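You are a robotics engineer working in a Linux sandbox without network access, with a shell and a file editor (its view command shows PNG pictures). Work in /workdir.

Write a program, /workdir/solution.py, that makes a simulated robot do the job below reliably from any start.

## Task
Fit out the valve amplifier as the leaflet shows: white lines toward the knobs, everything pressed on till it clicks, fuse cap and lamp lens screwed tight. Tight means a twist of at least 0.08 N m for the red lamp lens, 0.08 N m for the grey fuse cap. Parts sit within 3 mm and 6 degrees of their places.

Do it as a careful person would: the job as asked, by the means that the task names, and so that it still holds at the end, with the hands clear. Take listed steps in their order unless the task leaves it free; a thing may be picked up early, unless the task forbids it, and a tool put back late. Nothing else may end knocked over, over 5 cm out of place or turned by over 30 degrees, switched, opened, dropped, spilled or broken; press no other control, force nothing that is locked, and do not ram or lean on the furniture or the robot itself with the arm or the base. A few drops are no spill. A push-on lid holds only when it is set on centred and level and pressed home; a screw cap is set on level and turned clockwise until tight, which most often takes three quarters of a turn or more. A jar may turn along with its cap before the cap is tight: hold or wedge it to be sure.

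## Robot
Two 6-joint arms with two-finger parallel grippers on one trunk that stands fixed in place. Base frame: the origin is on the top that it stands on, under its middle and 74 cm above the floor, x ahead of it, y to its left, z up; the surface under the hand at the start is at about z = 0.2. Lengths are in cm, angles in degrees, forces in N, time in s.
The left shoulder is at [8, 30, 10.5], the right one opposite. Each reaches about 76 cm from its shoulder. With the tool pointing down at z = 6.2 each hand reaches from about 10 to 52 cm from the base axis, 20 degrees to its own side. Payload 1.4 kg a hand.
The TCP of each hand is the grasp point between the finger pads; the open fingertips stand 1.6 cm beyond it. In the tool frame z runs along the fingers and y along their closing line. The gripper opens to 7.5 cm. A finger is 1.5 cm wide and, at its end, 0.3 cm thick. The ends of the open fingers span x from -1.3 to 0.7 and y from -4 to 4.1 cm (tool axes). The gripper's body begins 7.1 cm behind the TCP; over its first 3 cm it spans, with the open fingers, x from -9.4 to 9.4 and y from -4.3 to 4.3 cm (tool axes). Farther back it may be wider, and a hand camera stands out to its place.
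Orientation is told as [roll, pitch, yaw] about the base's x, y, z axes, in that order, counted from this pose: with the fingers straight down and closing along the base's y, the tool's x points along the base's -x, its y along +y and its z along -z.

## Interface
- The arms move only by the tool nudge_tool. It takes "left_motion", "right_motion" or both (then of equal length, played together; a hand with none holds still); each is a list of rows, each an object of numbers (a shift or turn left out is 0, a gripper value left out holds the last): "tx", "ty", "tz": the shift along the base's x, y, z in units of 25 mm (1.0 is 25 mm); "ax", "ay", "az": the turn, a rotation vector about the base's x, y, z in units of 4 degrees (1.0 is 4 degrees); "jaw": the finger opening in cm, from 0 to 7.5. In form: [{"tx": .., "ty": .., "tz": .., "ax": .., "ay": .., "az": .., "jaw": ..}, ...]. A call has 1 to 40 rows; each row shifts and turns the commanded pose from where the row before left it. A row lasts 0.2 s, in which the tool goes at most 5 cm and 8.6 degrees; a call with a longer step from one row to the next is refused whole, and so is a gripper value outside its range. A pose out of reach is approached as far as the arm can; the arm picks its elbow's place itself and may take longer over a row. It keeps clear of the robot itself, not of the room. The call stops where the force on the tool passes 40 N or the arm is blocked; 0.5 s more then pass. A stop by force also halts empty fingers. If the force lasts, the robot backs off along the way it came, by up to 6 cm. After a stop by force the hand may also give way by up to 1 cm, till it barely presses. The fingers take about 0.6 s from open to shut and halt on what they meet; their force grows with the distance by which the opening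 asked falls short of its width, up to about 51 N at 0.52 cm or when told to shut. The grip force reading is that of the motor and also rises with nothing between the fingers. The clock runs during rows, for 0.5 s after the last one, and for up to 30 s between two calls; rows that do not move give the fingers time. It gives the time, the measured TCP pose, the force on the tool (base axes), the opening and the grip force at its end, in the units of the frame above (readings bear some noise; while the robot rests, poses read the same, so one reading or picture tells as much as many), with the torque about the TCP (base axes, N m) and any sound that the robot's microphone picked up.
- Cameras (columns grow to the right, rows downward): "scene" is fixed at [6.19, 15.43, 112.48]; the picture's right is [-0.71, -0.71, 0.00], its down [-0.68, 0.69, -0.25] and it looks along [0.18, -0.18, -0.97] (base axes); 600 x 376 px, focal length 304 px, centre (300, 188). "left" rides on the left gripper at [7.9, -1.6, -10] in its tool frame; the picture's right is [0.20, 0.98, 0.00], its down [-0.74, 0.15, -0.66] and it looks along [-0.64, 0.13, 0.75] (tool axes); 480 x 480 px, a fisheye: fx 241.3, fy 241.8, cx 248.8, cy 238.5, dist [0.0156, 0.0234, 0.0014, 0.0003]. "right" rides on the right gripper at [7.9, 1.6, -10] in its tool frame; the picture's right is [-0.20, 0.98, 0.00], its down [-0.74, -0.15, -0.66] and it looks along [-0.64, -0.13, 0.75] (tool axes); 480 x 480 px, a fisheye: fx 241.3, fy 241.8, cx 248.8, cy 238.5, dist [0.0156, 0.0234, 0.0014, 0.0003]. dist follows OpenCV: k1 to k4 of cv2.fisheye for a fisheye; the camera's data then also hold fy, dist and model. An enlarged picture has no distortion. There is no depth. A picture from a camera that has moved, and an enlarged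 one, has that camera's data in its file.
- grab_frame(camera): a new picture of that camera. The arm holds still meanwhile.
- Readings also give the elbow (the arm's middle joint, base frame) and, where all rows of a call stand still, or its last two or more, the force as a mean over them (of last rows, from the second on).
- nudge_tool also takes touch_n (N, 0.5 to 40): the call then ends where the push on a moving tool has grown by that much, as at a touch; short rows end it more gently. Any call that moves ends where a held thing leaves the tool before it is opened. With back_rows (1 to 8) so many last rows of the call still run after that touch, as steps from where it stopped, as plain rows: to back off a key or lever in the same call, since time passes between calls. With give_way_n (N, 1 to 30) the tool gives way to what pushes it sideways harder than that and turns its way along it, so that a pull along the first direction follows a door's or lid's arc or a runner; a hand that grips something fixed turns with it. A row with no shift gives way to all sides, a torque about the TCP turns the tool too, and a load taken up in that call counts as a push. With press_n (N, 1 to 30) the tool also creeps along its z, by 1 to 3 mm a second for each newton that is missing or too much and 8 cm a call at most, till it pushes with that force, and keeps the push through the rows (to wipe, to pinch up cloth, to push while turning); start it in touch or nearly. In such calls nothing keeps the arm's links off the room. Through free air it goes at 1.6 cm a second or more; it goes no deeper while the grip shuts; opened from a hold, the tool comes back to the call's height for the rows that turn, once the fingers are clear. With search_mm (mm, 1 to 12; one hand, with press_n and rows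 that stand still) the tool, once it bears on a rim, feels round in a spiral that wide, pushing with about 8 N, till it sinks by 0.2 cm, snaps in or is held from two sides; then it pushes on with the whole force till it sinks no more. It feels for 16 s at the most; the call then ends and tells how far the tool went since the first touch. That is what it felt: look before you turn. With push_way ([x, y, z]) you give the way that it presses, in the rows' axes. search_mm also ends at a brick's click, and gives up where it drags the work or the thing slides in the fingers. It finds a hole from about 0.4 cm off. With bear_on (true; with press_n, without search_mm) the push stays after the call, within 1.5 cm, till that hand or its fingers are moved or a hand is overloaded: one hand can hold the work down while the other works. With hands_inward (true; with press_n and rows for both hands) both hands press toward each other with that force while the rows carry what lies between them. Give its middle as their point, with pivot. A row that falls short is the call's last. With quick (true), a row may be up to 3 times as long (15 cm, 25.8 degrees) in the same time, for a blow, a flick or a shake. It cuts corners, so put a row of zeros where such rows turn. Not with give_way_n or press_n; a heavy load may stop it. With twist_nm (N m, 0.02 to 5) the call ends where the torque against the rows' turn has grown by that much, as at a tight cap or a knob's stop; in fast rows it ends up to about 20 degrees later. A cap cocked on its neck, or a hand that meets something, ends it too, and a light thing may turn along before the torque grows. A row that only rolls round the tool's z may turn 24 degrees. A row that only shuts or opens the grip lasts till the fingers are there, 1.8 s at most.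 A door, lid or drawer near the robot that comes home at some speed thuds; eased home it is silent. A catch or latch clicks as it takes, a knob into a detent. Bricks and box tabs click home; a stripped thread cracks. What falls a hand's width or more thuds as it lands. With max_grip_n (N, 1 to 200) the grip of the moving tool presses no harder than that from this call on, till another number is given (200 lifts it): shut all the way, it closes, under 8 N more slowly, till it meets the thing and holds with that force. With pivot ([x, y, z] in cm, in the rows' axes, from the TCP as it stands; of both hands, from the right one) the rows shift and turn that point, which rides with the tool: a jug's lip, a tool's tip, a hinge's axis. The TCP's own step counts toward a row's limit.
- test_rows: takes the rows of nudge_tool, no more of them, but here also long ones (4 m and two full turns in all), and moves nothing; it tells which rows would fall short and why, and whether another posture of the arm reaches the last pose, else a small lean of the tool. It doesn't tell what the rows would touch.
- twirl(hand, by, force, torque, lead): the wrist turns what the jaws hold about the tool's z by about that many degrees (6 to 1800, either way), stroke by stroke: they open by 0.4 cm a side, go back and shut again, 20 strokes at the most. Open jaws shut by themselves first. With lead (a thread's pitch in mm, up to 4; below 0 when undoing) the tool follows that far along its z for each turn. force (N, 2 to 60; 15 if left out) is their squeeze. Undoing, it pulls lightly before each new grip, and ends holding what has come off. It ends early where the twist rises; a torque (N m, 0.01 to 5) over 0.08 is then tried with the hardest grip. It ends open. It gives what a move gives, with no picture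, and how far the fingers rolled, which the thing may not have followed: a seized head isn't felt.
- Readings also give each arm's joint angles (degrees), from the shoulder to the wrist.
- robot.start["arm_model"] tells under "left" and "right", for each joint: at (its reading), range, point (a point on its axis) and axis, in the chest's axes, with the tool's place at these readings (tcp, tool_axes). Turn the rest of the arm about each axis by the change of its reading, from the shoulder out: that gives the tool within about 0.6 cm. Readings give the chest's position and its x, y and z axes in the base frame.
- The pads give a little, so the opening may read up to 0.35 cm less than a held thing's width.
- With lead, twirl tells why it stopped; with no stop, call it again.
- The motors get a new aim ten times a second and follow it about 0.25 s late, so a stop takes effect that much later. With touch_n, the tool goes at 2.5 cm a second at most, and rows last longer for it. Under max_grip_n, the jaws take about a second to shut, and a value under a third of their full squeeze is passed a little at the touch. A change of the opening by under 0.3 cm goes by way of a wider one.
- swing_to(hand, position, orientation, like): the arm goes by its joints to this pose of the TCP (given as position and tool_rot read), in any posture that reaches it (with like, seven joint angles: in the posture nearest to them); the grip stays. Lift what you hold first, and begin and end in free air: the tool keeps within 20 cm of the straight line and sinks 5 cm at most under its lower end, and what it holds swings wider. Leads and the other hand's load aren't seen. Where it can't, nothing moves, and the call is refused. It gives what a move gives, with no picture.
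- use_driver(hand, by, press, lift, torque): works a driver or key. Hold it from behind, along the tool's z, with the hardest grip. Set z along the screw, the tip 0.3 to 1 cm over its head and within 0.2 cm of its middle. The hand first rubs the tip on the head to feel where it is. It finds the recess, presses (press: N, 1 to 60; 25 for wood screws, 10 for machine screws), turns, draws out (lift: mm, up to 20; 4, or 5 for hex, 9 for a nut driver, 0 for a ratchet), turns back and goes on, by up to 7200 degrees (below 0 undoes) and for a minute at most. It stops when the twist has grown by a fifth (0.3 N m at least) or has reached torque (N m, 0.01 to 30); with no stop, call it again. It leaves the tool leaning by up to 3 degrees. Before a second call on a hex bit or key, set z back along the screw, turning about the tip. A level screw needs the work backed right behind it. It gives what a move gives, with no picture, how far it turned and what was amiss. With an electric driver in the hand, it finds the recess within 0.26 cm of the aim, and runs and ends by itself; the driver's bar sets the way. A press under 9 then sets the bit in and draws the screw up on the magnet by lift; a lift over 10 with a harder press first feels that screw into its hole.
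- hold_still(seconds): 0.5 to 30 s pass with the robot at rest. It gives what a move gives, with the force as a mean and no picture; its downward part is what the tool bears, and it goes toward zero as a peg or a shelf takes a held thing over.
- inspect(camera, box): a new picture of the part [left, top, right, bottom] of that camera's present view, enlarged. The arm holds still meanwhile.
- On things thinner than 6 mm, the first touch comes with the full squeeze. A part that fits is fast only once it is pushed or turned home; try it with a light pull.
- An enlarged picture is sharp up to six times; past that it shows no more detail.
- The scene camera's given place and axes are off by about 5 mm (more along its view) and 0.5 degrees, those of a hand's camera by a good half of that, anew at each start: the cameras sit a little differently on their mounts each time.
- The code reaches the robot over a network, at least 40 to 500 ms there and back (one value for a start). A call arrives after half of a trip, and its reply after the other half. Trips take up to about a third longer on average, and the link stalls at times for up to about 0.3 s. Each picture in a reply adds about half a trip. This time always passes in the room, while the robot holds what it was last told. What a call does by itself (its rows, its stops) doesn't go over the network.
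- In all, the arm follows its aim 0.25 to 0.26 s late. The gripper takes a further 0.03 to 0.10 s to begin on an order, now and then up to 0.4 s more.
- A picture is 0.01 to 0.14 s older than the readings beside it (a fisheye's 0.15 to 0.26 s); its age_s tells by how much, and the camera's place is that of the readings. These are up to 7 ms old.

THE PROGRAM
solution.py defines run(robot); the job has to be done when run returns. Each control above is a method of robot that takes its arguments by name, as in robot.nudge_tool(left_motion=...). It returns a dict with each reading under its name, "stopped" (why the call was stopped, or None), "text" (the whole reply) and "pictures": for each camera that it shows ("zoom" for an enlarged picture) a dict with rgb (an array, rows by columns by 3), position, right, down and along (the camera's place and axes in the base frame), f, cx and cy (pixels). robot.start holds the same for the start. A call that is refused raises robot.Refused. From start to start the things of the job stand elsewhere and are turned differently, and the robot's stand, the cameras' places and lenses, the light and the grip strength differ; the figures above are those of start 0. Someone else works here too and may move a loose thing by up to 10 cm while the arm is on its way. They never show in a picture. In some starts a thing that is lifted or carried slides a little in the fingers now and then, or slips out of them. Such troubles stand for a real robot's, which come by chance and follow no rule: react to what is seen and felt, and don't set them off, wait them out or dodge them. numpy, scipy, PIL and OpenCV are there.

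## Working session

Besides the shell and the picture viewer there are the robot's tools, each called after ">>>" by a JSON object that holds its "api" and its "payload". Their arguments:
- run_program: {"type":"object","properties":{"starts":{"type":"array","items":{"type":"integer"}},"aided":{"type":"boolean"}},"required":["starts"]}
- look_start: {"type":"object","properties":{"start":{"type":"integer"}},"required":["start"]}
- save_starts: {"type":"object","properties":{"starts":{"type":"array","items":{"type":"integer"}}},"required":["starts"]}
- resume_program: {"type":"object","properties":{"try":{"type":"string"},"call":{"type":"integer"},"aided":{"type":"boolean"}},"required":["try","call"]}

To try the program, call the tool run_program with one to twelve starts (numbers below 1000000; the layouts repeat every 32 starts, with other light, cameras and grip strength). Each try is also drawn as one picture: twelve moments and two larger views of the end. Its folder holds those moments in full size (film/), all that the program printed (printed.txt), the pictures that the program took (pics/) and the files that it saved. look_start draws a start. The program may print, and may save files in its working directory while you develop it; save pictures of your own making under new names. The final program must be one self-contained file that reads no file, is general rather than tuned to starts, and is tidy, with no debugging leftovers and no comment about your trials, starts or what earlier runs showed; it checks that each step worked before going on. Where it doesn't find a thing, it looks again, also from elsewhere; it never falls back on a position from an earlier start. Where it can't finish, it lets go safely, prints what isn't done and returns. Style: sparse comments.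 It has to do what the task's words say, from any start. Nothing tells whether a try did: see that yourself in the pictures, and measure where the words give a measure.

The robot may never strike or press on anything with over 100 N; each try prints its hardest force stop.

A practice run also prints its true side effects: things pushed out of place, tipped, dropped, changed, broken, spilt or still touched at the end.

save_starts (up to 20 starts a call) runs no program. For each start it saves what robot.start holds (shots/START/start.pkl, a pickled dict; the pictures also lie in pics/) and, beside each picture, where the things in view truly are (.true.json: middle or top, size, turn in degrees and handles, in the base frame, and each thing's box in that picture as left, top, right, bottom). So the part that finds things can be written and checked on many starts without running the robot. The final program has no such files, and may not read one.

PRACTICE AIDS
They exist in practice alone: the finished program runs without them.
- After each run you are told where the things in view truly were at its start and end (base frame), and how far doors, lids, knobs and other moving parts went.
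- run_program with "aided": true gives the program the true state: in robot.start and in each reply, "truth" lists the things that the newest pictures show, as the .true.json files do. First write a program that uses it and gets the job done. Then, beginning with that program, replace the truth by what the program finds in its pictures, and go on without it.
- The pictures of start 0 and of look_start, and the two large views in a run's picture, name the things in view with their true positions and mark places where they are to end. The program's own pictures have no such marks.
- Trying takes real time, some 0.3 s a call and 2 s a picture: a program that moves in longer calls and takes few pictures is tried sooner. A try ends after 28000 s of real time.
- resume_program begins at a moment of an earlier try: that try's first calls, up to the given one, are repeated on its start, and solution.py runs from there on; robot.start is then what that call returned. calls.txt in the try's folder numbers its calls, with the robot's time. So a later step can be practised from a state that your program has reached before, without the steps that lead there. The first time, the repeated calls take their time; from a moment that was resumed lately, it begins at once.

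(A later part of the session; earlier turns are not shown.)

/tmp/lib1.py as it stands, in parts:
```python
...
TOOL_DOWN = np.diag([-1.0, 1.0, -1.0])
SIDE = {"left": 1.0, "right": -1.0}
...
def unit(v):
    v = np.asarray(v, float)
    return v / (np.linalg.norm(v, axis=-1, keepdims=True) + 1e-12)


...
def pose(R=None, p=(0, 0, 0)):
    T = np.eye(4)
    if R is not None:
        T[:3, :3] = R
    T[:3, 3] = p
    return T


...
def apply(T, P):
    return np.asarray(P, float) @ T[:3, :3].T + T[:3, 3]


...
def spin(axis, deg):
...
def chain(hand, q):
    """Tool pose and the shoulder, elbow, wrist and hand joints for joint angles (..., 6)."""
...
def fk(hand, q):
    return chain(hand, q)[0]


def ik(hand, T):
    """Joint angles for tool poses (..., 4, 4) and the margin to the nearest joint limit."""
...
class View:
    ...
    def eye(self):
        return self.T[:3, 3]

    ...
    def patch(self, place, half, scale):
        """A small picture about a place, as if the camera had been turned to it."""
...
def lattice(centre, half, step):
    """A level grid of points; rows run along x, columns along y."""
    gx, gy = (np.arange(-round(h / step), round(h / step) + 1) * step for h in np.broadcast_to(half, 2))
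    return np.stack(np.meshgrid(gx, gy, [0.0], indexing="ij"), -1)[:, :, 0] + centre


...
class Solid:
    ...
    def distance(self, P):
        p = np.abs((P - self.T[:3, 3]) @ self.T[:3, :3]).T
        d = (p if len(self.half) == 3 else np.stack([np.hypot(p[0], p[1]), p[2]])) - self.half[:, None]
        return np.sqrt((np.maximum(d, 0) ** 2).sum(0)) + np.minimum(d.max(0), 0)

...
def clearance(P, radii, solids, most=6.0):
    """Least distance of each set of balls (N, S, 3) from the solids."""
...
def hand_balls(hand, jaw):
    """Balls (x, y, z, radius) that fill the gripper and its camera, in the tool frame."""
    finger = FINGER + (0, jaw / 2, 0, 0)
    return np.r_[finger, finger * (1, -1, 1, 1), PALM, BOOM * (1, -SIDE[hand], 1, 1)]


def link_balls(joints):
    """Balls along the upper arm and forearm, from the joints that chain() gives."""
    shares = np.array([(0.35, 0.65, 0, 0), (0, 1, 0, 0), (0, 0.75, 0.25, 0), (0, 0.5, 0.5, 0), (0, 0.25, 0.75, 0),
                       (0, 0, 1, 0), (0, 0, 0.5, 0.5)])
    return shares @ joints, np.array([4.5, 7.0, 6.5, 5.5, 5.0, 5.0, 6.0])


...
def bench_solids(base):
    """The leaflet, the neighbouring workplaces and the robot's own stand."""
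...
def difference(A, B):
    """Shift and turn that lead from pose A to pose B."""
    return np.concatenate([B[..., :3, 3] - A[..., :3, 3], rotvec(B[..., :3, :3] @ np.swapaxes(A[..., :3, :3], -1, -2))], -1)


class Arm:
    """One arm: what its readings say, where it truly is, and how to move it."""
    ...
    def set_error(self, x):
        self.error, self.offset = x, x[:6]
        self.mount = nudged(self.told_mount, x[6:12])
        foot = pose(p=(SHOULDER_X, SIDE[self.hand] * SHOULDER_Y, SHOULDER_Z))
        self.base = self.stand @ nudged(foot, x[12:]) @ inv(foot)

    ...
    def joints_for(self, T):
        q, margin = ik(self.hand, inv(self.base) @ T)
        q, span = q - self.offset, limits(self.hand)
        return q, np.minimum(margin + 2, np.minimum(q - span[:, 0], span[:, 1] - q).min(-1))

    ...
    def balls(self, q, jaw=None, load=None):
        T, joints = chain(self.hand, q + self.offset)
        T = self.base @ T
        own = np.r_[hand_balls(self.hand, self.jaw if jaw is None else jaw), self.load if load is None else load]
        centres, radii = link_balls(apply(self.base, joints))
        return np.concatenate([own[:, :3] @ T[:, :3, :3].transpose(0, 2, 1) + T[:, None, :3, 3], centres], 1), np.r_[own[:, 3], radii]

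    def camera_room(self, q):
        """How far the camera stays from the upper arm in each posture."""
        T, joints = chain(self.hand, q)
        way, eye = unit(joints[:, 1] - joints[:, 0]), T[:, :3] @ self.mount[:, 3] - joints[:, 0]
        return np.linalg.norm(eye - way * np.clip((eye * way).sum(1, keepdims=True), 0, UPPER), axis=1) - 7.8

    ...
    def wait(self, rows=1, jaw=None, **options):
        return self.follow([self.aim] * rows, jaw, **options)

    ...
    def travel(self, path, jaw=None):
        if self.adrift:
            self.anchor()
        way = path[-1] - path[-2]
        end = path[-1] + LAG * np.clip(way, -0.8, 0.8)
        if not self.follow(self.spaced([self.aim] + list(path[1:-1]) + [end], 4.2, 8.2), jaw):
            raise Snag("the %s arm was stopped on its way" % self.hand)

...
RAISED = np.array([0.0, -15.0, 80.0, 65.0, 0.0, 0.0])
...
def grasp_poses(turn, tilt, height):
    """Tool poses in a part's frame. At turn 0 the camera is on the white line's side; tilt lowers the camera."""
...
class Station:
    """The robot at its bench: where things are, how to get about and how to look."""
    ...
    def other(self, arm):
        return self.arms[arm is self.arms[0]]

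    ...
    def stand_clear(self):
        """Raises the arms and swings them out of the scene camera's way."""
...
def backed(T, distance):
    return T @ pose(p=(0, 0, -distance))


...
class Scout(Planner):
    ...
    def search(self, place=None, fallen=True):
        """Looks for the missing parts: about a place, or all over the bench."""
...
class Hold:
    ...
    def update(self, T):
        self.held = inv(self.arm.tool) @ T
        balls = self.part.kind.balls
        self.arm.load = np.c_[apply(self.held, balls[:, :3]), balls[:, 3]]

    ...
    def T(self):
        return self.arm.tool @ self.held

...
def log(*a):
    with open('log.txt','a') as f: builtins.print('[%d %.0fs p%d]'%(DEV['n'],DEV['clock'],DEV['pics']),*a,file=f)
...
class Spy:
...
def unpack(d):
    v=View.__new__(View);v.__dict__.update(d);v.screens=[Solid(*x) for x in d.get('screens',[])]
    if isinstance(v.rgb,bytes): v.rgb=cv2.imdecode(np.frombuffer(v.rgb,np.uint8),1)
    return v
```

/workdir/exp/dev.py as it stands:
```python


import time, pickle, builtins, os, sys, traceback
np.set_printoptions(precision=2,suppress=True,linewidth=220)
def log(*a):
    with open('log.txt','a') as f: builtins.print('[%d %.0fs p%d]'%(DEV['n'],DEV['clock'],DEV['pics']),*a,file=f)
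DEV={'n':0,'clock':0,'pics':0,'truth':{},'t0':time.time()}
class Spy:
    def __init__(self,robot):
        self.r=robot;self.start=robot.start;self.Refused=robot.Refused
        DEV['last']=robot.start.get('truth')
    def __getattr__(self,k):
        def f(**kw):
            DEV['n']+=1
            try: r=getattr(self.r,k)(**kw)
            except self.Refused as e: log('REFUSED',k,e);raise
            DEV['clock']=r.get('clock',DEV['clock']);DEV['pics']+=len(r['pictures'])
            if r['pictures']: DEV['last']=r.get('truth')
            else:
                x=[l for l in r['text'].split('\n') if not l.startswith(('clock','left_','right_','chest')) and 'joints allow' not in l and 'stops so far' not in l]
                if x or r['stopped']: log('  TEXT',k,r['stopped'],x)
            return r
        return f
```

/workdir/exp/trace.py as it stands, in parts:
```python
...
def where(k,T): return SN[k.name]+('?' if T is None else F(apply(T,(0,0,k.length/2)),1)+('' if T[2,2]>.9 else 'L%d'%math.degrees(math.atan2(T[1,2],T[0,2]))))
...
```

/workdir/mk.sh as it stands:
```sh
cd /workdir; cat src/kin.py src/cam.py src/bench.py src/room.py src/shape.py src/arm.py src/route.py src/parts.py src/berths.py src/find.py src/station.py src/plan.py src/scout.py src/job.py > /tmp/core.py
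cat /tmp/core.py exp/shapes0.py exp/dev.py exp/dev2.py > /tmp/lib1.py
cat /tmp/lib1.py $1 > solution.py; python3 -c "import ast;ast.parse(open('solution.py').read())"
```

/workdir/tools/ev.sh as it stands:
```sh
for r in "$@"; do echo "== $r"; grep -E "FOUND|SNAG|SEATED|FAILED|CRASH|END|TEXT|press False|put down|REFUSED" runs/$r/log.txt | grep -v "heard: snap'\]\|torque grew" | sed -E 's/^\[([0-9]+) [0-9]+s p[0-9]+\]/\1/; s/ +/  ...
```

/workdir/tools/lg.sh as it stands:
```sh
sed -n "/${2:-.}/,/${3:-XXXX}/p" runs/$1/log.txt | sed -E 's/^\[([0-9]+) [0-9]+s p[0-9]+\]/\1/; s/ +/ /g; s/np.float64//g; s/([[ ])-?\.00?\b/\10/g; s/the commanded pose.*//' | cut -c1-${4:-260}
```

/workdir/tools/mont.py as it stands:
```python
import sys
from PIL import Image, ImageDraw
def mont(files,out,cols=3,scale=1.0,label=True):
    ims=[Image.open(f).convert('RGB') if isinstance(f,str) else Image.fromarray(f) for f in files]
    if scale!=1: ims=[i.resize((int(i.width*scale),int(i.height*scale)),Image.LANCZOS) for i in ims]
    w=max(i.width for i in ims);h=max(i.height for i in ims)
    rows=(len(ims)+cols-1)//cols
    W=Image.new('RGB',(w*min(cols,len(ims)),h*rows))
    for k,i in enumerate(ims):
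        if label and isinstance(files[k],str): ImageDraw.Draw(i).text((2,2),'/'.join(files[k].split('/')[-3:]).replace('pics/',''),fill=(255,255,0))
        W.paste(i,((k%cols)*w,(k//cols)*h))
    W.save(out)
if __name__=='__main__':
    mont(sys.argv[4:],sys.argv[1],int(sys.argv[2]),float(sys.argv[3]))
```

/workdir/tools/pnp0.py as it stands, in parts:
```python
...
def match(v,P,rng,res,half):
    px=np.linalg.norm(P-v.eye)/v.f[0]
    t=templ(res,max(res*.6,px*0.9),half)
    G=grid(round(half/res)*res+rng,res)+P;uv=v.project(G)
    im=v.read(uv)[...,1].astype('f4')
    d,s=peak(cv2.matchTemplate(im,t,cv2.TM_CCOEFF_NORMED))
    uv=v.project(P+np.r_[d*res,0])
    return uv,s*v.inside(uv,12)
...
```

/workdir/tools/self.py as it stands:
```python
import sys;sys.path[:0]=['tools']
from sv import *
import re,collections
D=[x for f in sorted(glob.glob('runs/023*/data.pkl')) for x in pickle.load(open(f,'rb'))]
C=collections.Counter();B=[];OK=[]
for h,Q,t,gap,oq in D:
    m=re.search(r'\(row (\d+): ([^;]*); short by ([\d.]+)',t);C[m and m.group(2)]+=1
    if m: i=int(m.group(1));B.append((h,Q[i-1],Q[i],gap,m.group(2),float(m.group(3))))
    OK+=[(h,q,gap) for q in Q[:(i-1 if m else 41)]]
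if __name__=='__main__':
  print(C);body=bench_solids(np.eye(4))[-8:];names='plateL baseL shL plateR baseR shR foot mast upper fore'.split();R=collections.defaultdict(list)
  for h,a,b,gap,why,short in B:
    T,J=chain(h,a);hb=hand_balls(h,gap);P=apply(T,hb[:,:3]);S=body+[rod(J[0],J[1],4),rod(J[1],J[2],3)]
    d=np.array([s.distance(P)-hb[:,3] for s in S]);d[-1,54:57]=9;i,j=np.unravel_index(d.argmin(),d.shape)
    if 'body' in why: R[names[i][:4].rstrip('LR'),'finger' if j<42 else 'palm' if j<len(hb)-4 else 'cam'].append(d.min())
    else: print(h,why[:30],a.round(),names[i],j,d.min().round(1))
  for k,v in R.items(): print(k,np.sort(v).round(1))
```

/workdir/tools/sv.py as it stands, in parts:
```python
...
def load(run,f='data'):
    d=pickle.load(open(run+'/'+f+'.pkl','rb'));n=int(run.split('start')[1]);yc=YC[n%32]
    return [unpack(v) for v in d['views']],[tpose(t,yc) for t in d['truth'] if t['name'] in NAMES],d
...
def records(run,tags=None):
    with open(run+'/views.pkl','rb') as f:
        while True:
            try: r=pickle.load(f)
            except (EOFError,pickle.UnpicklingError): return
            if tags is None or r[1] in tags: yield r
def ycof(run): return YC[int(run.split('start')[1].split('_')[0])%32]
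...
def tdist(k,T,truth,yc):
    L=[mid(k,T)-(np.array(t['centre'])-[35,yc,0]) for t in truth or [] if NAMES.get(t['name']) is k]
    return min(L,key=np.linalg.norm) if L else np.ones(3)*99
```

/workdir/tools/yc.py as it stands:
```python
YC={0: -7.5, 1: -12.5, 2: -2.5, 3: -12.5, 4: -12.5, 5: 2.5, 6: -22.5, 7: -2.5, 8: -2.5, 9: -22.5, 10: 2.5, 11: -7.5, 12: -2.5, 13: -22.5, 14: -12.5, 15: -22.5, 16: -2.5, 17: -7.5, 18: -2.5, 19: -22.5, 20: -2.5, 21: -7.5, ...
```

```bash
cd /workdir; awk 'NR%25==0' /tmp/mem.txt | head -12; N=12 W=190 sh tools/ev.sh 024_start0 024_start7 024_start13 024_start26 024_start9
```

```text
19:13:04 1070 163/6 138/5 182/6 164/5 180/5 178/5  0.29
19:21:24 896 135/5 138/3 140/3 180/3 178/2  0.28
19:29:45 574 164/9 164/3  0.05
19:38:06 447 164/3  0.00
19:46:26 276  0.00
19:54:47 275  0.01
== 024_start0
109 FOUND
293 press False dip:0.90 2:0.94 3:0.93 4:0.91 4:0.89
307 press False dip:0.98 2:0.98 3:0.96 4:0.94 4:0.94
321 press False dip:0.97 2:1.0 3:0.97 4:0.96 4:0.96
335 press False dip:1.0 2:1.01 3:1.0 4:0.99 4:0.99
337 SNAG the small red valve does not go on @ fit:2045 insert:1936
350 press False dip:1.0 2:1.0 3:0.99 4:0.98 4:0.97
363 press False dip:1.0 2:1.02 3:1.02 4:1.01 4:1.0
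378 press False dip:0.92 2:0.94 3:0.94 4:0.94 4:0.94
509 put down B[-25.2 .6 1.9]L-148
519  None ["right hand : row 2 (row 2: the arm would meet the robot's body; short by 1.0 cm and 1.0 degrees)"]
520  None ["right hand : row 2 (row 2: the arm would meet the robot's body; short by 0.3 cm and 1.0 degrees)"]
== 024_start7
110 FOUND
195 press False dip:0.94 2:0.85 3:0.87 4:0.86 4:0.84
210 press False dip:0.79 2:0.82 3:0.81 4:0.81 4:0.81
223 press False dip:0.79 2:0.81 3:0.82 4:0.80 4:0.80
237 press False dip:0.81 2:0.83 3:0.81 4:0.81 4:0.82
239 SNAG the blue capacitor does not go on @ fit:2045 insert:1936
253 press False dip:0.85 2:0.83 3:0.83 4:0.81 4:0.81
266 press False dip:0.83 2:0.83 3:0.83 4:0.82 4:0.81
283 press False dip:0.73 2:0.77 3:0.74 4:0.74 4:0.76
298 press False dip:0.67 2:0.70 3:0.68 4:0.68 4:0.68
300 SNAG the blue capacitor does not go on @ fit:2045 insert:1936
315 press False dip:0.71 2:0.68 3:0.67 4:0.67 4:0.66
== 024_start13
120 FOUND B[19.3 26.9 2.1]L1650.0 ERR[-.2 .7 .1] B? f?
150 SEATED C [.0 -.4 .0] yaw -1.0 tilt 0 fitted True
195 SEATED C [.0 -.4 .0] yaw 0.0 tilt 0 fitted True
217 put down r[-25.3 16.2 1.5]L28
247 SEATED r [.2 -.3 .0] yaw -3.0 tilt 0 fitted True
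266 put down r[-25.2 16.3 1.6]L-150
278  None ["right hand : row 1 (row 1: the arm would meet the robot's body; short by 1.4 cm and 3.0 degrees)"]
278 SNAG the right arm was stopped @ fit:2043 fetch:2005 pick:1777 home_in:814 pulse:796
280 SNAG no clear way for the arm @ fit:2043 fetch:2001 study:1690 park:1289 go:1285 route:904
280 SNAG no clear way for the arm @ fit:2043 fetch:2001 study:1690 park:1289 go:1285 route:904
296 SNAG no clear way for the arm @ fit:2045 insert:1928 offer:1888 reach:1435 go:1285 route:904
297 SNAG no clear way for the arm @ fit:2045 insert:1928 offer:1888 reach:1435 go:1285 route:904
== 024_start26
106 FOUND
368 put down B[-25.0 20.3 2.1]L149
377  None ["left hand : row 4 (row 4: the arm would meet the robot's body; short by 0.7 cm and 0.0 degrees)"]
378  None ["left hand : row 1 (row 1: the arm would meet the robot's body; short by 2.2 cm and 4.0 degrees)"]
378 SNAG the left arm was stopped @ fit:2043 fetch:2005 pick:1777 home_in:814 pulse:796
388  None ["left hand : row 4 (row 4: the arm would meet the robot's body; short by 0.7 cm and 0.0 degrees)"]
389  None ["left hand : row 1 (row 1: the arm would meet the robot's body; short by 2.0 cm and 4.0 degrees)"]
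389 SNAG the left arm was stopped @ fit:2043 fetch:2005 pick:1777 home_in:814 pulse:796
399  None ["left hand : row 4 (row 4: the arm would meet the robot's body; short by 1.0 cm and 2.0 degrees)"]
400  None ["left hand : row 1 (row 1: the arm would meet the robot's body; short by 2.3 cm and 5.0 degrees)"]
400 SNAG the left arm was stopped @ fit:2043 fetch:2005 pick:1777 home_in:814 pulse:796
410  None ["left hand : row 4 (row 4: the arm would meet the robot's body; short by 0.7 cm and 0.0 degrees)"]
== 024_start9
108 FOUND
143 SEATED C [.0 -.1 .0] yaw 0.0 tilt 0 fitted True
173 SEATED C [.0 -.1 .0] yaw 0.0 tilt 0 fitted True
205 SEATED r [.0 -.1 .0] yaw 1.0 tilt 0 fitted True
234 SEATED r [.0 -.1 .0] yaw -2.0 tilt 0 fitted True
270 SEATED can [.0 -.1 .0] yaw tilt 0 fitted True
301 SEATED can [.0 -.1 .0] yaw tilt 0 fitted True
324 put down B[-21.4 28.5 2.1]L-29
390 SEATED B [.0 -.1 .0] yaw -1.0 tilt 0 fitted True
418 put down B[-25.2 12.4 2.1]L-150
430  None ["right hand : row 5 (row 5: the arm would meet the robot's body; short by 0.7 cm and 0.0 degrees)"]
431  None ["right hand : row 1 (row 1: the arm would meet the robot's body; short by 3.8 cm and 7.0 degrees)"]
```

```bash
cd /workdir && sh tools/lg.sh 024_start0 "^\[27[0-9] " "^\[308 " 170 | head -24; sh tools/lg.sh 024_start0 "^\[37[89] " "^\[42[0-9] " 170 | head -16; cat > /tmp/v.py <<'E'
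import sys;sys.path[:0]=['tools']
from sv import *
ims=[]
for run,lo,hi in (('runs/024_start0',280,310),('runs/024_start7',180,212)):
    for n,tag,V,a,tr in records(run,('measure',)):
        if lo<n<hi:
            k=KN[a[0]];T=a[2][0];print(n,tdist(k,T,tr,ycof(run)),T[:3,3])
            for v in V:
                v=unpack(v);p=v.patch(T[:3,3],2.6,75);ims.append(np.clip(p.rgb,0,255).astype(np.uint8))
mont(ims[:8],'/tmp/m.png',4)
E
rm -f /tmp/m.png; python3 /tmp/v.py
```

```text
277 reg [.05 .10 -.13] 0.00 way [-.2 .8 .6]
277 reg [-.03 -.07 .09] 0.94 way [-.7 -.5 .5]
277 measure 2 [.16 .08 -.01][-.2 -.7 0] 0.43 sh [-.08 -.06 .10] [0 0 0] ERR[.2 .1 0] tilt0/1 yaw39
277 measure 2 [.16 .08 0][-.2 -.7 0] 0.43 sh [-.08 -.05 .09] [0 0 0] ERR[.2 .1 0] tilt0/1 yaw39
277 line True -36.9 unseen 0 yaw2
277 seat the rack[3 29]100 turn-173 tilt40 h5.8
286 reg [.07 .11 -.10] 0.00 way [-.3 .7 .6]
286 reg [-.09 -.01 .08] 0.92 way [-.5 -.6 .6]
286 measure 2 [-.01 .03 .08][0 0 0] 0.46 sh [-.06 -.08 .03] [0 0 0] ERR[.2 .2 0] tilt3/2 yaw1
286 line True -0.3 unseen 0 yaw1
293 press False dip:0.90 2:0.94 3:0.93 4:0.91 4:0.89
295 seat the rack[3 29]100 turn-173 tilt40 h5.7
301 reg [.05 .07 -.06] 0.00 way [-.3 .7 .6]
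301 reg [-.16 -.02 .13] 0.93 way [-.5 -.6 .6]
301 measure 2 [-.06 .03 .04][0 0 0] 0.48 sh [0 -.12 -.03] [0 0 0] ERR[.1 .1 0] tilt1/1 yaw0
301 line True 0.2 unseen 0 yaw1
307 press False dip:0.98 2:0.98 3:0.96 4:0.94 4:0.94
309 seat the rack[3 29]100 turn-173 tilt40 h5.7
314 reg [.08 .15 -.15] 0.00 way [-.3 .7 .6]
314 reg [-.12 .02 .16] 0.92 way [-.5 -.6 .6]
314 measure 2 [.04 -.09 .01][0 0 0] 0.48 sh [-.04 -.02 -.03] [0 0 0] ERR[.2 .1 0] tilt1/1 yaw2
314 line True -0.3 unseen 0 yaw1
321 press False dip:0.97 2:1.00 3:0.97 4:0.96 4:0.96
323 seat the rack[3 29]100 turn-173 tilt40 h5.7
378 press False dip:0.92 2:0.94 3:0.94 4:0.94 4:0.94
380 seat the rack[3 29]100 turn-173 tilt40 h5.7
386 reg [.06 .07 -.06] 0.00 way [-.3 .7 .6]
386 reg [-.06 -.02 .14] 0.91 way [-.5 -.6 .6]
386 measure 2 [-.05 -.03 .07][0 .1 0] 0.46 sh [.03 -.09 -.04] [0 0 0] ERR[.1 .1 0] tilt0/0 yaw1
386 line True -0.2 unseen 0 yaw1
393 press True dip:1.02 2:0.29 3:-0.02 4:-0.07 4:-0.07
396 RACKED r[3.2 29.4 4.5]
396 pick r[3.2 29.4 4.5] left turn-50 tilt20 h5.0 jaw+2.4 cost 0.9
400 pick 1 [-.05 -.03 0][-.5 .8 0] proof 0.17 (55/21) sh [-.09 -.05 -.01] ERR[.1 0 0] tilt1/0 yaw1
404 grip 2.78 True
405 seat socket 2[1 7]0 turn-50 tilt20 h5.1
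416 reg [-.07 .01 -.04] 0.92 way [-.5 .4 .8]
416 reg [-.05 .03 -.02] 0.93 way [-.6 -.5 .6]
416 measure 2 [.15 -.13 .14][-1.2 -1.0 0] 0.55 sh [0 .02 0] [0 -.02 0] ERR[-.1 0 .1] tilt2/2 yaw2
416 line True -3.1 unseen 0 yaw-1
286 [ 0.2   0.18 -0.  ] [ 2.93 29.45  2.5 ]
301 [ 0.14  0.06 -0.01] [ 3.33 29.43  2.79]
182 [ 0.51  0.33 -0.15] [-2.97 29.77  2.51]
203 [ 0.46  0.29 -0.25] [-3.08 29.41  2.7 ]
```

View /tmp/m.png

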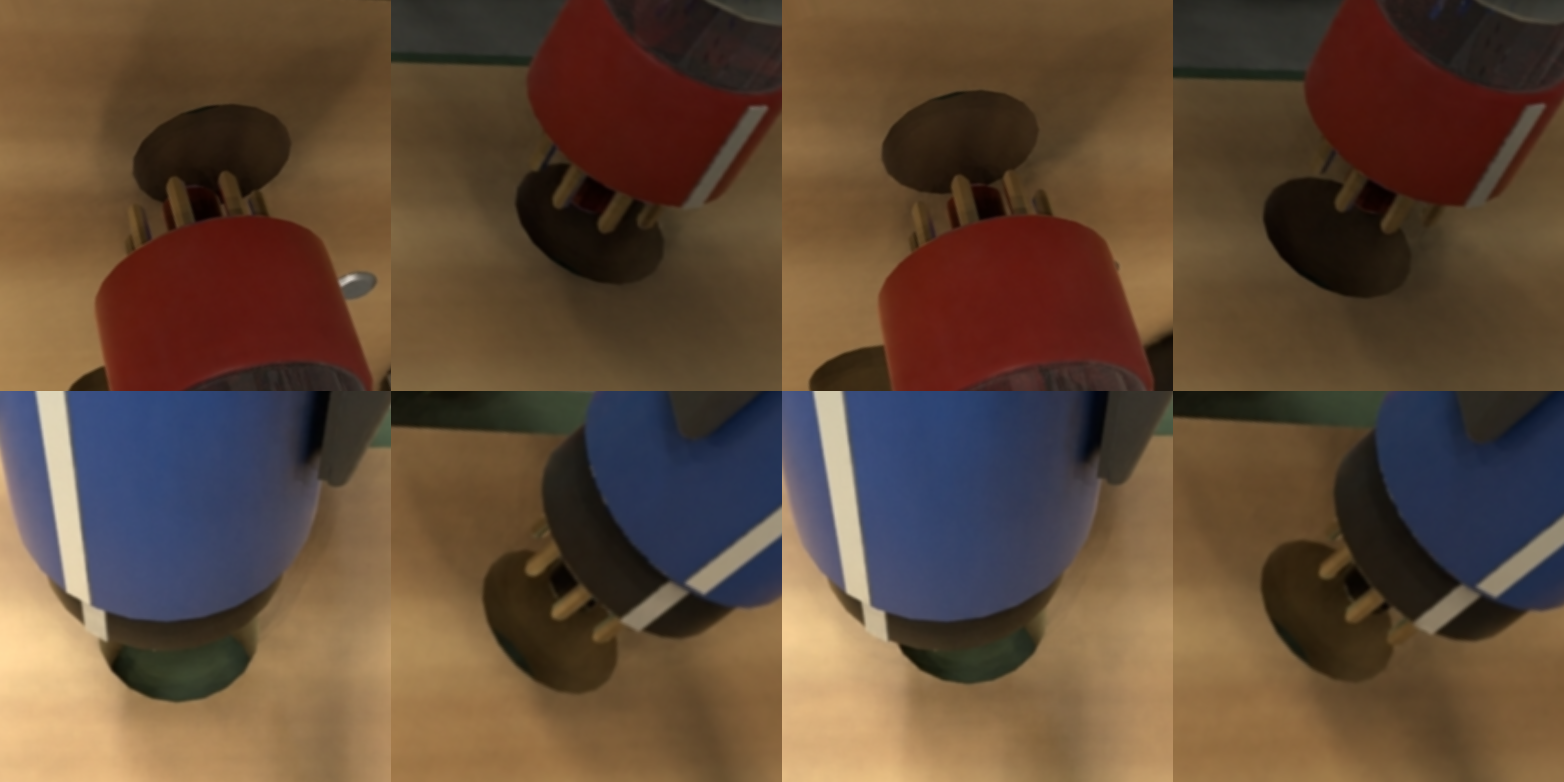

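```bash
cd /workdir && cat > /tmp/v.py <<'E'
import sys,re;sys.path[:0]=['tools']
from sv import *
names='plateL baseL shL plateR baseR shR foot mast'.split()
for run,at in (('runs/024_start0',519),('runs/024_start13',278),('runs/024_start26',377),('runs/024_start9',430)):
    L=[l for l in open(run+'/log.txt') if re.match(r'\[\d+ .*\]  pick ',l) and int(l[1:].split()[0])<at][-1]
    hand='left' if 'left' in L else 'right';turn,tilt,h=map(float,re.search(r'turn(\S+) tilt(\S+) h(\S+)',L).groups())
    n,tag,V,a,tr=[r for r in records(run,('pick',)) if r[0]<at][-1];k=KN[a[0]];T=pose(p=a[2][2][0])@a[2][1]@grasp_poses(turn,tilt,np.array(h))
    S=pickle.load(open(run+'/state00.pkl','rb'));arm=Arm.__new__(Arm);arm.__dict__.update(S[2][hand=='right'])
    print(L.split(']  ')[1].strip(),'err',arm.error[[0,1,2,3,4,5,12,13,14]].round(1))
    for U in (backed(T,k.standoff),T):
        q=arm.joints_for(U)[0];R,J=chain(hand,q);hb=hand_balls(hand,2*k.radius+2.4);c,r=link_balls(J);P=np.r_[apply(R,hb[:,:3]),c];rr=np.r_[hb[:,3],r]
        d=np.array([s.distance(P)-rr for s in bench_solids(np.eye(4))[-8:]]);i,j=np.unravel_index(d.argmin(),d.shape)
        print('   ',q.round(),names[i],j,len(hb),d.min().round(1),P[j].round(1),'cam',arm.camera_room(q[None]).round(1))
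E
python3 /tmp/v.py; ls runs/024_start0/film | head -20
```

```text
pick B[-24.8 .8 1.8]L-148 right turn-170 tilt50 h7.7 jaw+2.4 cost 10.7 err [-1.   0.5 -0.8 -1.8  1.9 -0.3 -1.7 -0.4 -0.3]
    [128. -21. 144.  59. -35.  83.] mast 39 64 3.2 [ 2.4 -7.4 11.5] cam [11.8]
    [117. -16. 153.  38. -35.  96.] foot 37 64 1.3 [ 1.8 -7.5  4. ] cam [12.6]
pick r[-24.9 16.4 1.3]L-150 right turn-10 tilt65 h5.9 jaw+2.4 cost 7.0 err [ 0.1  0.1 -1.2 -1.3 -0.3 -2.1 -1.1 -0.1 -0.5]
    [117. -12. 135.  62. -25.  94.] mast 43 64 1.2 [ 2.  -5.7 11.6] cam [15.7]
    [111.  -8. 144.  46. -25. 101.] mast 43 64 0.9 [ 4.1 -5.1  6.7] cam [15.8]
pick B[-24.1 20.8 2.0]L147 left turn-180 tilt55 h7.7 jaw+2.4 cost 10.1 err [ 0.7  1.  -0.2  0.7 -1.5 -0.2 -0.1  1.  -0.2]
    [-129.  -27.  144.   61.   32.  -83.] shL 40 64 2.8 [ 0.8 20.4  8.8] cam [11.9]
    [-118.  -23.  154.   40.   31.  -96.] plateL 40 64 1.7 [ 3.  18.6  3.9] cam [12.4]
pick B[-25.3 12.8 1.9]L-151 right turn170 tilt50 h7.7 jaw+2.4 cost 10.9 err [-1.   0.3 -1.8 -0.4  3.5  1.2 -0.7  0.1 -0.8]
    [134. -18. 140.  69. -34.  73.] shR 18 64 2.8 [ -0.  -21.    9.2] cam [10.5]
    [124. -16. 151.  50. -36.  85.] plateR 18 64 1.8 [  2.7 -19.8   4.3] cam [10.9]
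00_0s.png
01_34s.png
02_58s.png
03_103s.png
04_142s.png
05_201s.png
06_255s.png
07_362s.png
08_446s.png
09_609s.png
10_713s.png
11_826s.png
```

```bash
cd /workdir && sh tools/lg.sh 024_start13 "^\[266 " "END" 150 | cut -c1-170 | head -32; sh tools/lg.sh 024_start0 "^\[520 " "END" 150 | head -12; rm -f /tmp/m.png; python3 tools/mont.py /tmp/m.png 2 1 runs/024_start13/film/11_* runs/024_start0/film/11_*
```

```text
266 put down r[-25.2 16.3 1.6]L-150
266 study r[-25.2 16.3 1.6]L-150
271 study 2 [.23 .16 -.35][-.2 .3 0] proof 0.13 (44/38) sh [.01 .02 -.04] [-.15 -.23 .03] ERR[-.2 0 -.2] tilt90/91
271 line True -161.1 unseen 0 tilt90/91
271 pick r[-24.9 16.4 1.3]L-150 right turn-10 tilt65 h5.9 jaw+2.4 cost 7.0
275 pick 1 [-.01 .01 -.02][-.1 .3 .2] proof 0.18 (54/26) sh [-.27 .50 .28] ERR[-.3 .1 -.2] tilt90/91
278 TEXT nudge_tool None ["right hand out of reach, approached as far as the arm can: row 1 (row 1: the arm would meet the robot's body; short by 1.4 
278 SNAG the right arm was stopped @ fit:2043 fetch:2005 pick:1777 home_in:814 pulse:796
280 study r[-24.9 16.4 1.3]L-150
280 SNAG no clear way for the arm @ fit:2043 fetch:2001 study:1690 park:1289 go:1285 route:904
280 study r[-24.9 16.4 1.3]L-150
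280 SNAG no clear way for the arm @ fit:2043 fetch:2001 study:1690 park:1289 go:1285 route:904
280 study r[-24.9 16.4 1.3]L-150
286 study 2 [.05 .03 -.18][.9 -1.6 0] proof 0.17 (48/39) sh [0 0 -.06] [.03 .08 .35] ERR[-.2 .1 -.2] tilt92/91
286 line False 172.0 unseen 218 tilt92/91
286 pick r[-24.9 16.5 1.3]L-150 right turn170 tilt60 h5.0 jaw+1.3 cost 14.8
290 pick 1 [.01 -.02 .03][.2 -.3 -.4] proof 0.15 (49/29) sh [-.30 .44 .29] ERR[-.2 .1 -.2] tilt93/91
295 grip 2.76 True
296 seat the rack[-10 29]-110 turn170 tilt60 h5.0
296 SNAG no clear way for the arm @ fit:2045 insert:1928 offer:1888 reach:1435 go:1285 route:904
297 seat the rack[-10 29]-110 turn170 tilt60 h5.0
297 SNAG no clear way for the arm @ fit:2045 insert:1928 offer:1888 reach:1435 go:1285 route:904
297 FAILED 3 dev cap
297 seat the rack[-10 29]-110 turn170 tilt60 h5.0
297 CRASH NoWay('no clear way for the arm') run:2255 set_aside:2082 insert:1928 offer:1888 reach:1435 go:1285 route:904
297 seat the rack[-10 29]-110 turn170 tilt60 h5.0
297 END ['r', 'can', 'can', 'B', 'B', 'T', 'f', 'lens', 'cap', 'K', 'k', 'k'] cpu69 real727
520 TEXT nudge_tool None ["right hand out of reach, approached as far as the arm can: row 2 (row 2: the arm would meet the robot's body; short by 0.3 
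520 SNAG the right arm was stopped @ fit:2043 fetch:2005 pick:1777 home_in:814 pulse:796
522 study B[-24.8 .8 1.8]L-148
526 study 2 [.01 .03 -.27][.2 -.4 0] proof 0.17 (54/24) sh [.01 -.01 -.04] [-.13 .21 .05] ERR[0 0 -.2] tilt84/84
526 line False 0.0 unseen 217 tilt84/84
526 pick B[-24.8 .8 1.8]L-148 right turn-170 tilt50 h7.7 jaw+2.4 cost 10.6
530 pick 1 [0 -.01 -.08][-.4 .6 -.1] proof 0.13 (50/23) sh [-.17 .21 .03] ERR[0 0 -.2] tilt83/84
532 TEXT nudge_tool None ["right hand out of reach, approached as far as the arm can: row 4 (row 4: the arm would meet the robot's body; short by 0.7 
540 grip 4.2 True
541 seat the rack[-10 29]-80 turn-168 tilt50 h7.7
541 SNAG no clear way for the arm @ fit:2045 insert:1928 offer:1888 reach:1435 go:1285 route:904
542 seat the rack[-10 29]-80 turn-168 tilt50 h7.7
```

View /tmp/m.png

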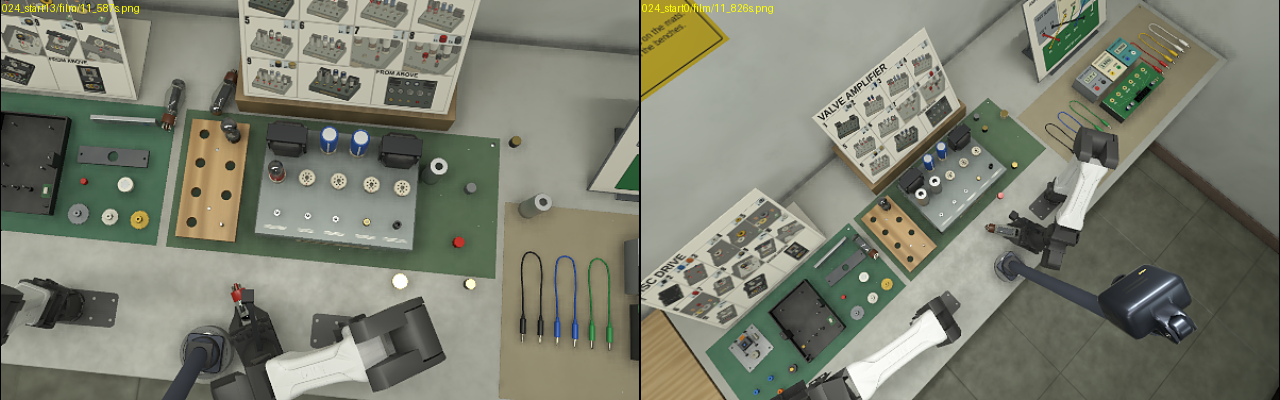

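```bash
cd /workdir && cat > /tmp/v.py <<'E'
import sys;sys.path[:0]=['tools']
from self import *
C=collections.Counter(re.sub(r'-?[\d.]+','#',re.sub(r'(\d+, )+\d+','#',t)) for h,Q,t,g,o in D)
for t,c in C.most_common(6): print(c,t[:520])
E
python3 /tmp/v.py; cat exp/r13.py | cut -c1-220
```

```text
346 every row is in reach
42 right hand would fall short: row # (row #: the arm would meet the robot's body; short by # cm and # degrees; no clear posture reaches the last pose from here)
34 left hand would fall short: row # (row #: the arm would meet the robot's body; short by # cm and # degrees; no clear posture reaches the last pose from here)
18 left hand would fall short: row # (row #: the arm would meet the robot's body; short by # cm and # degrees; no clear posture reaches the last pose from here; it does with the tool turned by [###, #] degrees about the base axes)
12 right hand would fall short: row # (row #: the arm would meet the robot's body; short by # cm and # degrees; no clear posture reaches the last pose from here; it does with the tool turned by [###, #] degrees about the base axes)
12 right hand would fall short: row # (row #: the arm would meet the other arm; short by # cm and # degrees; no clear posture reaches the last pose from here)
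def run(robot):
    n=int(os.getcwd().split('start')[-1]);rng=np.random.default_rng(n)
    st=Station(Spy(robot));st.stand_clear();arm=st.arms[n%2];arm.travel([arm.q,RAISED]);arm.wait(2,4.0 if n%4<2 else 7.5);out=[]
    for a in st.arms: a.set_error(np.zeros(18))
    body=bench_solids(np.eye(4))[-8:]
    for k in range(260):
        while True:
            q=rng.uniform((-110,-50,30,-86,-86,-115),(110,90,172,86,86,115),(300,6))
            P,r=arm.balls(q);low=(P[...,2]-r).min(1);c=clearance(P[:,:-7],r[:-7],body,12.)
            ok=(low>0)&((c<1.5)|(k%4==0))&(P[:,0,0]>-5)
            if ok.any(): break
        Q=np.linspace(arm.aim,q[ok][0],200)[np.r_[np.linspace(0,130,12),np.linspace(133,199,29)].astype(int)]
        T=fk(arm.hand,Q);steps=difference(T[:-1],T[1:])/np.repeat([2.5,4.0],3)
        try: r=robot.test_rows(**{arm.hand+'_motion':[dict(zip(("tx","ty","tz","ax","ay","az"),map(float,s))) for s in steps]})
        except robot.Refused as e: log(e);continue
        out.append((arm.hand,Q,r['text'],arm.gap,st.other(arm).q))
    pickle.dump(out,open('data.pkl','wb'))
```

```bash
cd /workdir && cat > exp/r14.py <<'E'
def run(robot):
    n=int(os.getcwd().split('start')[-1]);rng=np.random.default_rng(n)
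    st=Station(Spy(robot));st.stand_clear();arm=st.arms[n%2];arm.travel([arm.q,RAISED]);out=[]
    for a in st.arms: a.set_error(np.zeros(18))
    body=bench_solids(np.eye(4))[-8:];t0=time.time()
    for k in range(1300):
        if k%650==0: arm.wait(2,4.0 if k else 6.5)
        while True:
            N=3000;T=np.tile(np.eye(4),(N,1,1));T[:,:3,:3]=spin(2,rng.uniform(-180,180,N))@spin(0,rng.uniform(-15,15,N))@spin(1,rng.uniform(-65,65,N))@TOOL_DOWN
            T[:,:3,3]=rng.uniform((1,-44,1),(22,44,10),(N,3));q,m=ik(arm.hand,T);ok=(m>3)&(abs(q[:,0])<125);T,q=T[ok],q[ok]
            U=T.copy();U[:,:3,3]+=9*unit(rng.uniform((0,-1,0),(1,1,1),(len(T),3)));p,m=ik(arm.hand,U)
            P,r=arm.balls(q);ok=(m>3)&((P[...,2]-r).min(1)>0)&(clearance(P,r,body)<.8)&(clearance(arm.balls(p)[0],r,body)>4)&(arm.camera_room(p)>1)&(arm.camera_room(q)>1)
            for i in np.flatnonzero(ok)[:8]:
                Q=np.r_[np.linspace(arm.aim,p[i],10)[:-1],np.linspace(p[i],q[i],32)]
                if clearance(arm.balls(Q[:10])[0],r,body).min()>3.5: break
            else: continue
            break
        T=fk(arm.hand,Q);steps=difference(T[:-1],T[1:])/np.repeat([2.5,4.0],3)
        try: r=robot.test_rows(**{arm.hand+'_motion':[dict(zip(("tx","ty","tz","ax","ay","az"),map(float,s))) for s in steps]})
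        except robot.Refused as e: log(e);continue
        out.append((arm.hand,Q,r['text'],arm.gap,st.other(arm).q))
        if time.time()-t0>500: break
    pickle.dump(out,open('data.pkl','wb'))
E
sh mk.sh exp/r14.py
```

```text
(no output)
```

>>> {"api": "run_program", "payload": {"starts": [3,8], "aided": true}}

```text
start 3: the program ran to its end; ended at 163 s after 1168 calls; force stops 0; side effects: none; picture: runs/025_start3/film.png
truly, at the start (base frame, cm): blue can capacitor middle [38.2, 16.9, 5.0], turned -84.0 degrees; blue can capacitor middle [39.3, 24.6, 4.6], turned 31.0 degrees; small red valve middle [33.0, 24.9, 4.1], turned 31.0 degrees; small red valve middle [15.0, 15.5, 3.9], turned -95.0 degrees; screening can middle [13.1, -38.0, 4.3], turned -66.0 degrees; screening can middle [49.8, -40.5, 4.4], turned 7.0 degrees; big brown valve middle [58.9, 20.8, 2.0], turned 83.0 degrees; big brown valve middle [13.0, 6.6, 2.0], turned -4.0 degrees; tall black valve middle [53.3, 12.3, 1.7], turned 97.0 degrees; grey fuse cap middle [43.9, -39.4, 1.3], turned 149.0 degrees; red lamp lens middle [14.8, -27.9, 1.0], turned 11.0 degrees; big cream knob middle [44.3, -56.0, 1.0], turned -157.0 degrees; small black knob middle [10.5, -12.6, 1.0], turned 26.0 degrees; small black knob middle [35.0, -41.2, 1.2], turned 84.0 degrees; black test lead middle [20.1, -54.5, 0.4]; clamp bridge middle [39.0, 34.5, 0.6], turned -93.0 degrees
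truly, at the end (base frame, cm): blue can capacitor middle [38.2, 16.9, 5.0], turned -84.0 degrees; blue can capacitor middle [39.3, 24.6, 4.6], turned 31.0 degrees; small red valve middle [33.0, 24.9, 4.1], turned 31.0 degrees; small red valve middle [15.0, 15.5, 3.9], turned -95.0 degrees; screening can middle [13.1, -38.0, 4.3], turned -66.0 degrees; screening can middle [49.8, -40.5, 4.4], turned 7.0 degrees; big brown valve middle [58.9, 20.8, 2.0], turned 83.0 degrees; big brown valve middle [13.0, 6.6, 2.0], turned -4.0 degrees; tall black valve middle [53.3, 12.3, 1.7], turned 97.0 degrees; grey fuse cap middle [43.9, -39.4, 1.3], turned 149.0 degrees; red lamp lens middle [14.8, -27.9, 1.0], turned 11.0 degrees; big cream knob middle [44.3, -56.0, 1.0], turned -157.0 degrees; small black knob middle [10.5, -12.6, 1.0], turned 26.0 degrees; small black knob middle [35.0, -41.2, 1.2], turned 84.0 degrees; amplifier chassis middle [35.0, -12.5, 6.6], turned -90.0 degrees; black spindle hub middle [26.5, 66.5, 0.8], turned 90.0 degrees

start 8: the program ran to its end; ended at 141 s after 1169 calls; force stops 0; side effects: none; picture: runs/025_start8/film.png
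truly, at the start (base frame, cm): white cartridge fuse middle [25.4, 20.5, 1.8], turned 90.0 degrees; blue can capacitor middle [12.7, 11.2, 4.5], turned 15.0 degrees; blue can capacitor middle [31.8, 20.5, 5.0], turned -72.0 degrees; small red valve middle [53.2, 22.1, 3.9], turned 167.0 degrees; small red valve middle [35.2, 34.2, 4.1], turned -101.0 degrees; screening can middle [21.8, -31.7, 4.4], turned 157.0 degrees; screening can middle [59.6, -30.3, 4.3], turned -30.0 degrees; big brown valve middle [44.6, 26.9, 6.4], turned -78.0 degrees; big brown valve middle [43.2, 34.5, 2.5], turned 165.0 degrees; tall black valve middle [28.1, 38.1, 1.8], turned -7.0 degrees; grey fuse cap middle [18.5, -10.5, 1.2], turned 7.0 degrees; red lamp lens middle [18.8, -20.9, 1.0], turned -13.0 degrees; big cream knob middle [29.1, -22.5, 1.2], turned 124.0 degrees; small black knob middle [39.7, -30.6, 1.2], turned 111.0 degrees; small black knob middle [11.2, -12.3, 1.0], turned -180.0 degrees; clamp bridge middle [39.1, 44.5, 0.6], turned -94.0 degrees
truly, at the end (base frame, cm): white cartridge fuse middle [25.4, 20.5, 1.8], turned 90.0 degrees; blue can capacitor middle [12.7, 11.2, 4.5], turned 15.0 degrees; blue can capacitor middle [31.8, 20.5, 5.0], turned -72.0 degrees; small red valve middle [53.2, 22.1, 3.9], turned 167.0 degrees; small red valve middle [35.2, 34.2, 4.1], turned -101.0 degrees; screening can middle [21.8, -31.7, 4.4], turned 157.0 degrees; screening can middle [59.6, -30.3, 4.3], turned -30.0 degrees; big brown valve middle [44.6, 26.9, 6.4], turned -78.0 degrees; big brown valve middle [43.2, 34.5, 2.5], turned 165.0 degrees; tall black valve middle [28.1, 38.1, 1.8], turned -7.0 degrees; grey fuse cap middle [18.5, -10.5, 1.2], turned 7.0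 degrees; red lamp lens middle [18.8, -20.9, 1.0], turned -13.0 degrees; big cream knob middle [29.1, -22.5, 1.2], turned 124.0 degrees; small black knob middle [39.7, -30.6, 1.2], turned 111.0 degrees; small black knob middle [11.2, -12.3, 1.0], turned -180.0 degrees; test supply middle [25.0, -67.8, 3.0], turned -90.0 degrees
```

```bash
cd /workdir && cat > tools/self2.py <<'E'
import sys;sys.path[:0]=['tools']
from sv import *
import re,collections
D=[x for f in sorted(glob.glob('runs/025*/data.pkl')) for x in pickle.load(open(f,'rb'))]
C=collections.Counter();S=[]
for h,Q,t,gap,oq in D:
    m=re.search(r'\(row (\d+): ([^;]*); short by ([\d.]+)',t);C[m and m.group(2)]+=1
    i=int(m.group(1)) if m else 41
    if i<11: C['early']+=1;continue
    q=(Q[i-1]+Q[i])/2 if m else Q[40];T,J=chain(h,q);hb=hand_balls(h,gap);c,r=link_balls(J)
    S.append((np.r_[apply(T,hb[:,:3]),c],np.r_[hb[:,3],r],bool(m),h,q,m and m.group(2),T))
P=np.array([s[0] for s in S]);RR=np.array([s[1] for s in S]);HIT=np.array([s[2] for s in S])
def grp(j): return ('tip' if j%22<12 else 'rail') if j<44 else 'palm' if j<60 else 'cam' if j<64 else 'link'
def report(body,names):
    d=np.array([s.distance(P.reshape(-1,3)).reshape(RR.shape)-RR for s in body]).transpose(1,0,2);R=collections.defaultdict(list);G=collections.defaultdict(list)
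    for e,s in zip(d,S):
        i,j=np.unravel_index(e.argmin(),e.shape);n=names[i]
        if n[-1] in 'LR': n=n[:-1]+('own' if n[-1]==s[3][0].upper() else 'oth')
        (R if s[2] else G)[n,grp(j)].append(e.min())
    for k in sorted(R): print(*k,len(R[k]),np.percentile(R[k],(0,25,50,75,100)).round(1),'ok',len(G[k]),np.round(min(G[k]+[9]),1))
if __name__=='__main__':
    print(C);report(bench_solids(np.eye(4))[-8:],'plateL baseL shL plateR baseR shR foot mast'.split())
E
python3 tools/self2.py
```

```text
Counter({None: 1345, "the arm would meet the robot's body": 953, 'the arm would meet the other arm': 25})
foot cam 6 [-0.9 -0.1  0.2  0.4  0.5] ok 9 -0.6
foot rail 1 [0.6 0.6 0.6 0.6 0.6] ok 0 9
foot tip 26 [-0.3 -0.   0.3  0.5  1.4] ok 6 0.4
mast cam 43 [-3.7 -1.8 -0.8 -0.5  0.9] ok 218 -4.6
mast link 43 [-3.6 -1.8 -0.9  0.4  3.8] ok 305 -4.3
mast palm 13 [-2.8 -1.8 -1.  -0.6  0.3] ok 59 -4.2
mast rail 74 [-2.3 -1.4 -0.8 -0.3  0.9] ok 198 -3.0
mast tip 21 [-1.1 -0.7  0.   0.5  1.4] ok 11 -0.4
plateoth tip 6 [0.8 0.9 1.5 2.  3.5] ok 0 9
plateown cam 3 [1.5 1.5 1.6 1.9 2.2] ok 0 9
plateown rail 22 [0.5 1.  1.8 2.3 3.1] ok 1 0.3
plateown tip 28 [0.2 1.  1.6 2.3 3.2] ok 3 0.3
shoth cam 1 [-1.5 -1.5 -1.5 -1.5 -1.5] ok 11 -1.9
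shoth rail 42 [-2.7 -1.9 -1.1  0.2  3. ] ok 85 -3.2
shoth tip 19 [-2.1 -1.   0.9  2.2  3.8] ok 8 -2.0
shown cam 3 [0.9 1.2 1.6 2.4 3.2] ok 13 0.3
shown link 15 [-2.8 -0.7  0.3  1.4  2.4] ok 23 -2.2
shown palm 114 [-1.7 -0.9 -0.4  0.3  3.3] ok 103 -2.5
shown rail 486 [-3.1 -0.9 -0.4  0.2  3.5] ok 285 -2.3
shown tip 12 [-0.3  0.3  1.8  2.4  3.6] ok 3 0.4
```

```bash
cd /workdir && cat > /tmp/v.py <<'E'
import sys;sys.path[:0]=['tools']
from self2 import *
from scipy.spatial import cKDTree
sg=np.array([SIDE[s[3]] for s in S]);M=P*np.stack([sg*0+1,sg,sg*0+1],1)[:,None];az=np.array([s[4][0] for s in S])*sg
own=M-(6,30,0);rotd=np.einsum('nij,nkj->nki',spin(2,-az),own);oth=(M-(6,-30,0))*(1,-1,1)
def field(X,R,G):
    X=X.reshape(-1,3);R=R.ravel();f=np.full(len(G),9.)
    for r in np.unique(R):
        if r<4.4: f=np.minimum(f,cKDTree(X[R==r]).query(G)[0]-r)
    return f
ims=[]
for X,R,zs in ((np.r_[own,oth,own*(1,-1,1)],np.r_[RR,RR,RR],(1.5,3,4.5,6,7.5,9)),(rotd,RR,(6,8,10,12,14,16)),(np.r_[M,M*(1,-1,1)],np.r_[RR,RR],(1.5,3,5,8,12,18))):
    for z in zs:
        G=lattice(np.array([0,0,z]),13,.1);f=field(X,R,G.reshape(-1,3)).reshape(G.shape[:2]);im=np.dstack([np.where(f<0,255,np.clip(180-f*50,0,255))]*3).astype(np.uint8)[::-1,::-1].copy()
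        im[10::20,10::20]=(255,0,0);im[130,::3]=im[::3,130]=(0,0,255);im=cv2.erode(im,np.ones((2,2)));cv2.putText(im,'z%.1f'%z,(0,12),0,.5,(255,0,255));ims.append(im)
mont(ims,'/tmp/m.png',6)
E
rm -f /tmp/m.png; python3 /tmp/v.py
```

```text
(no output)
```

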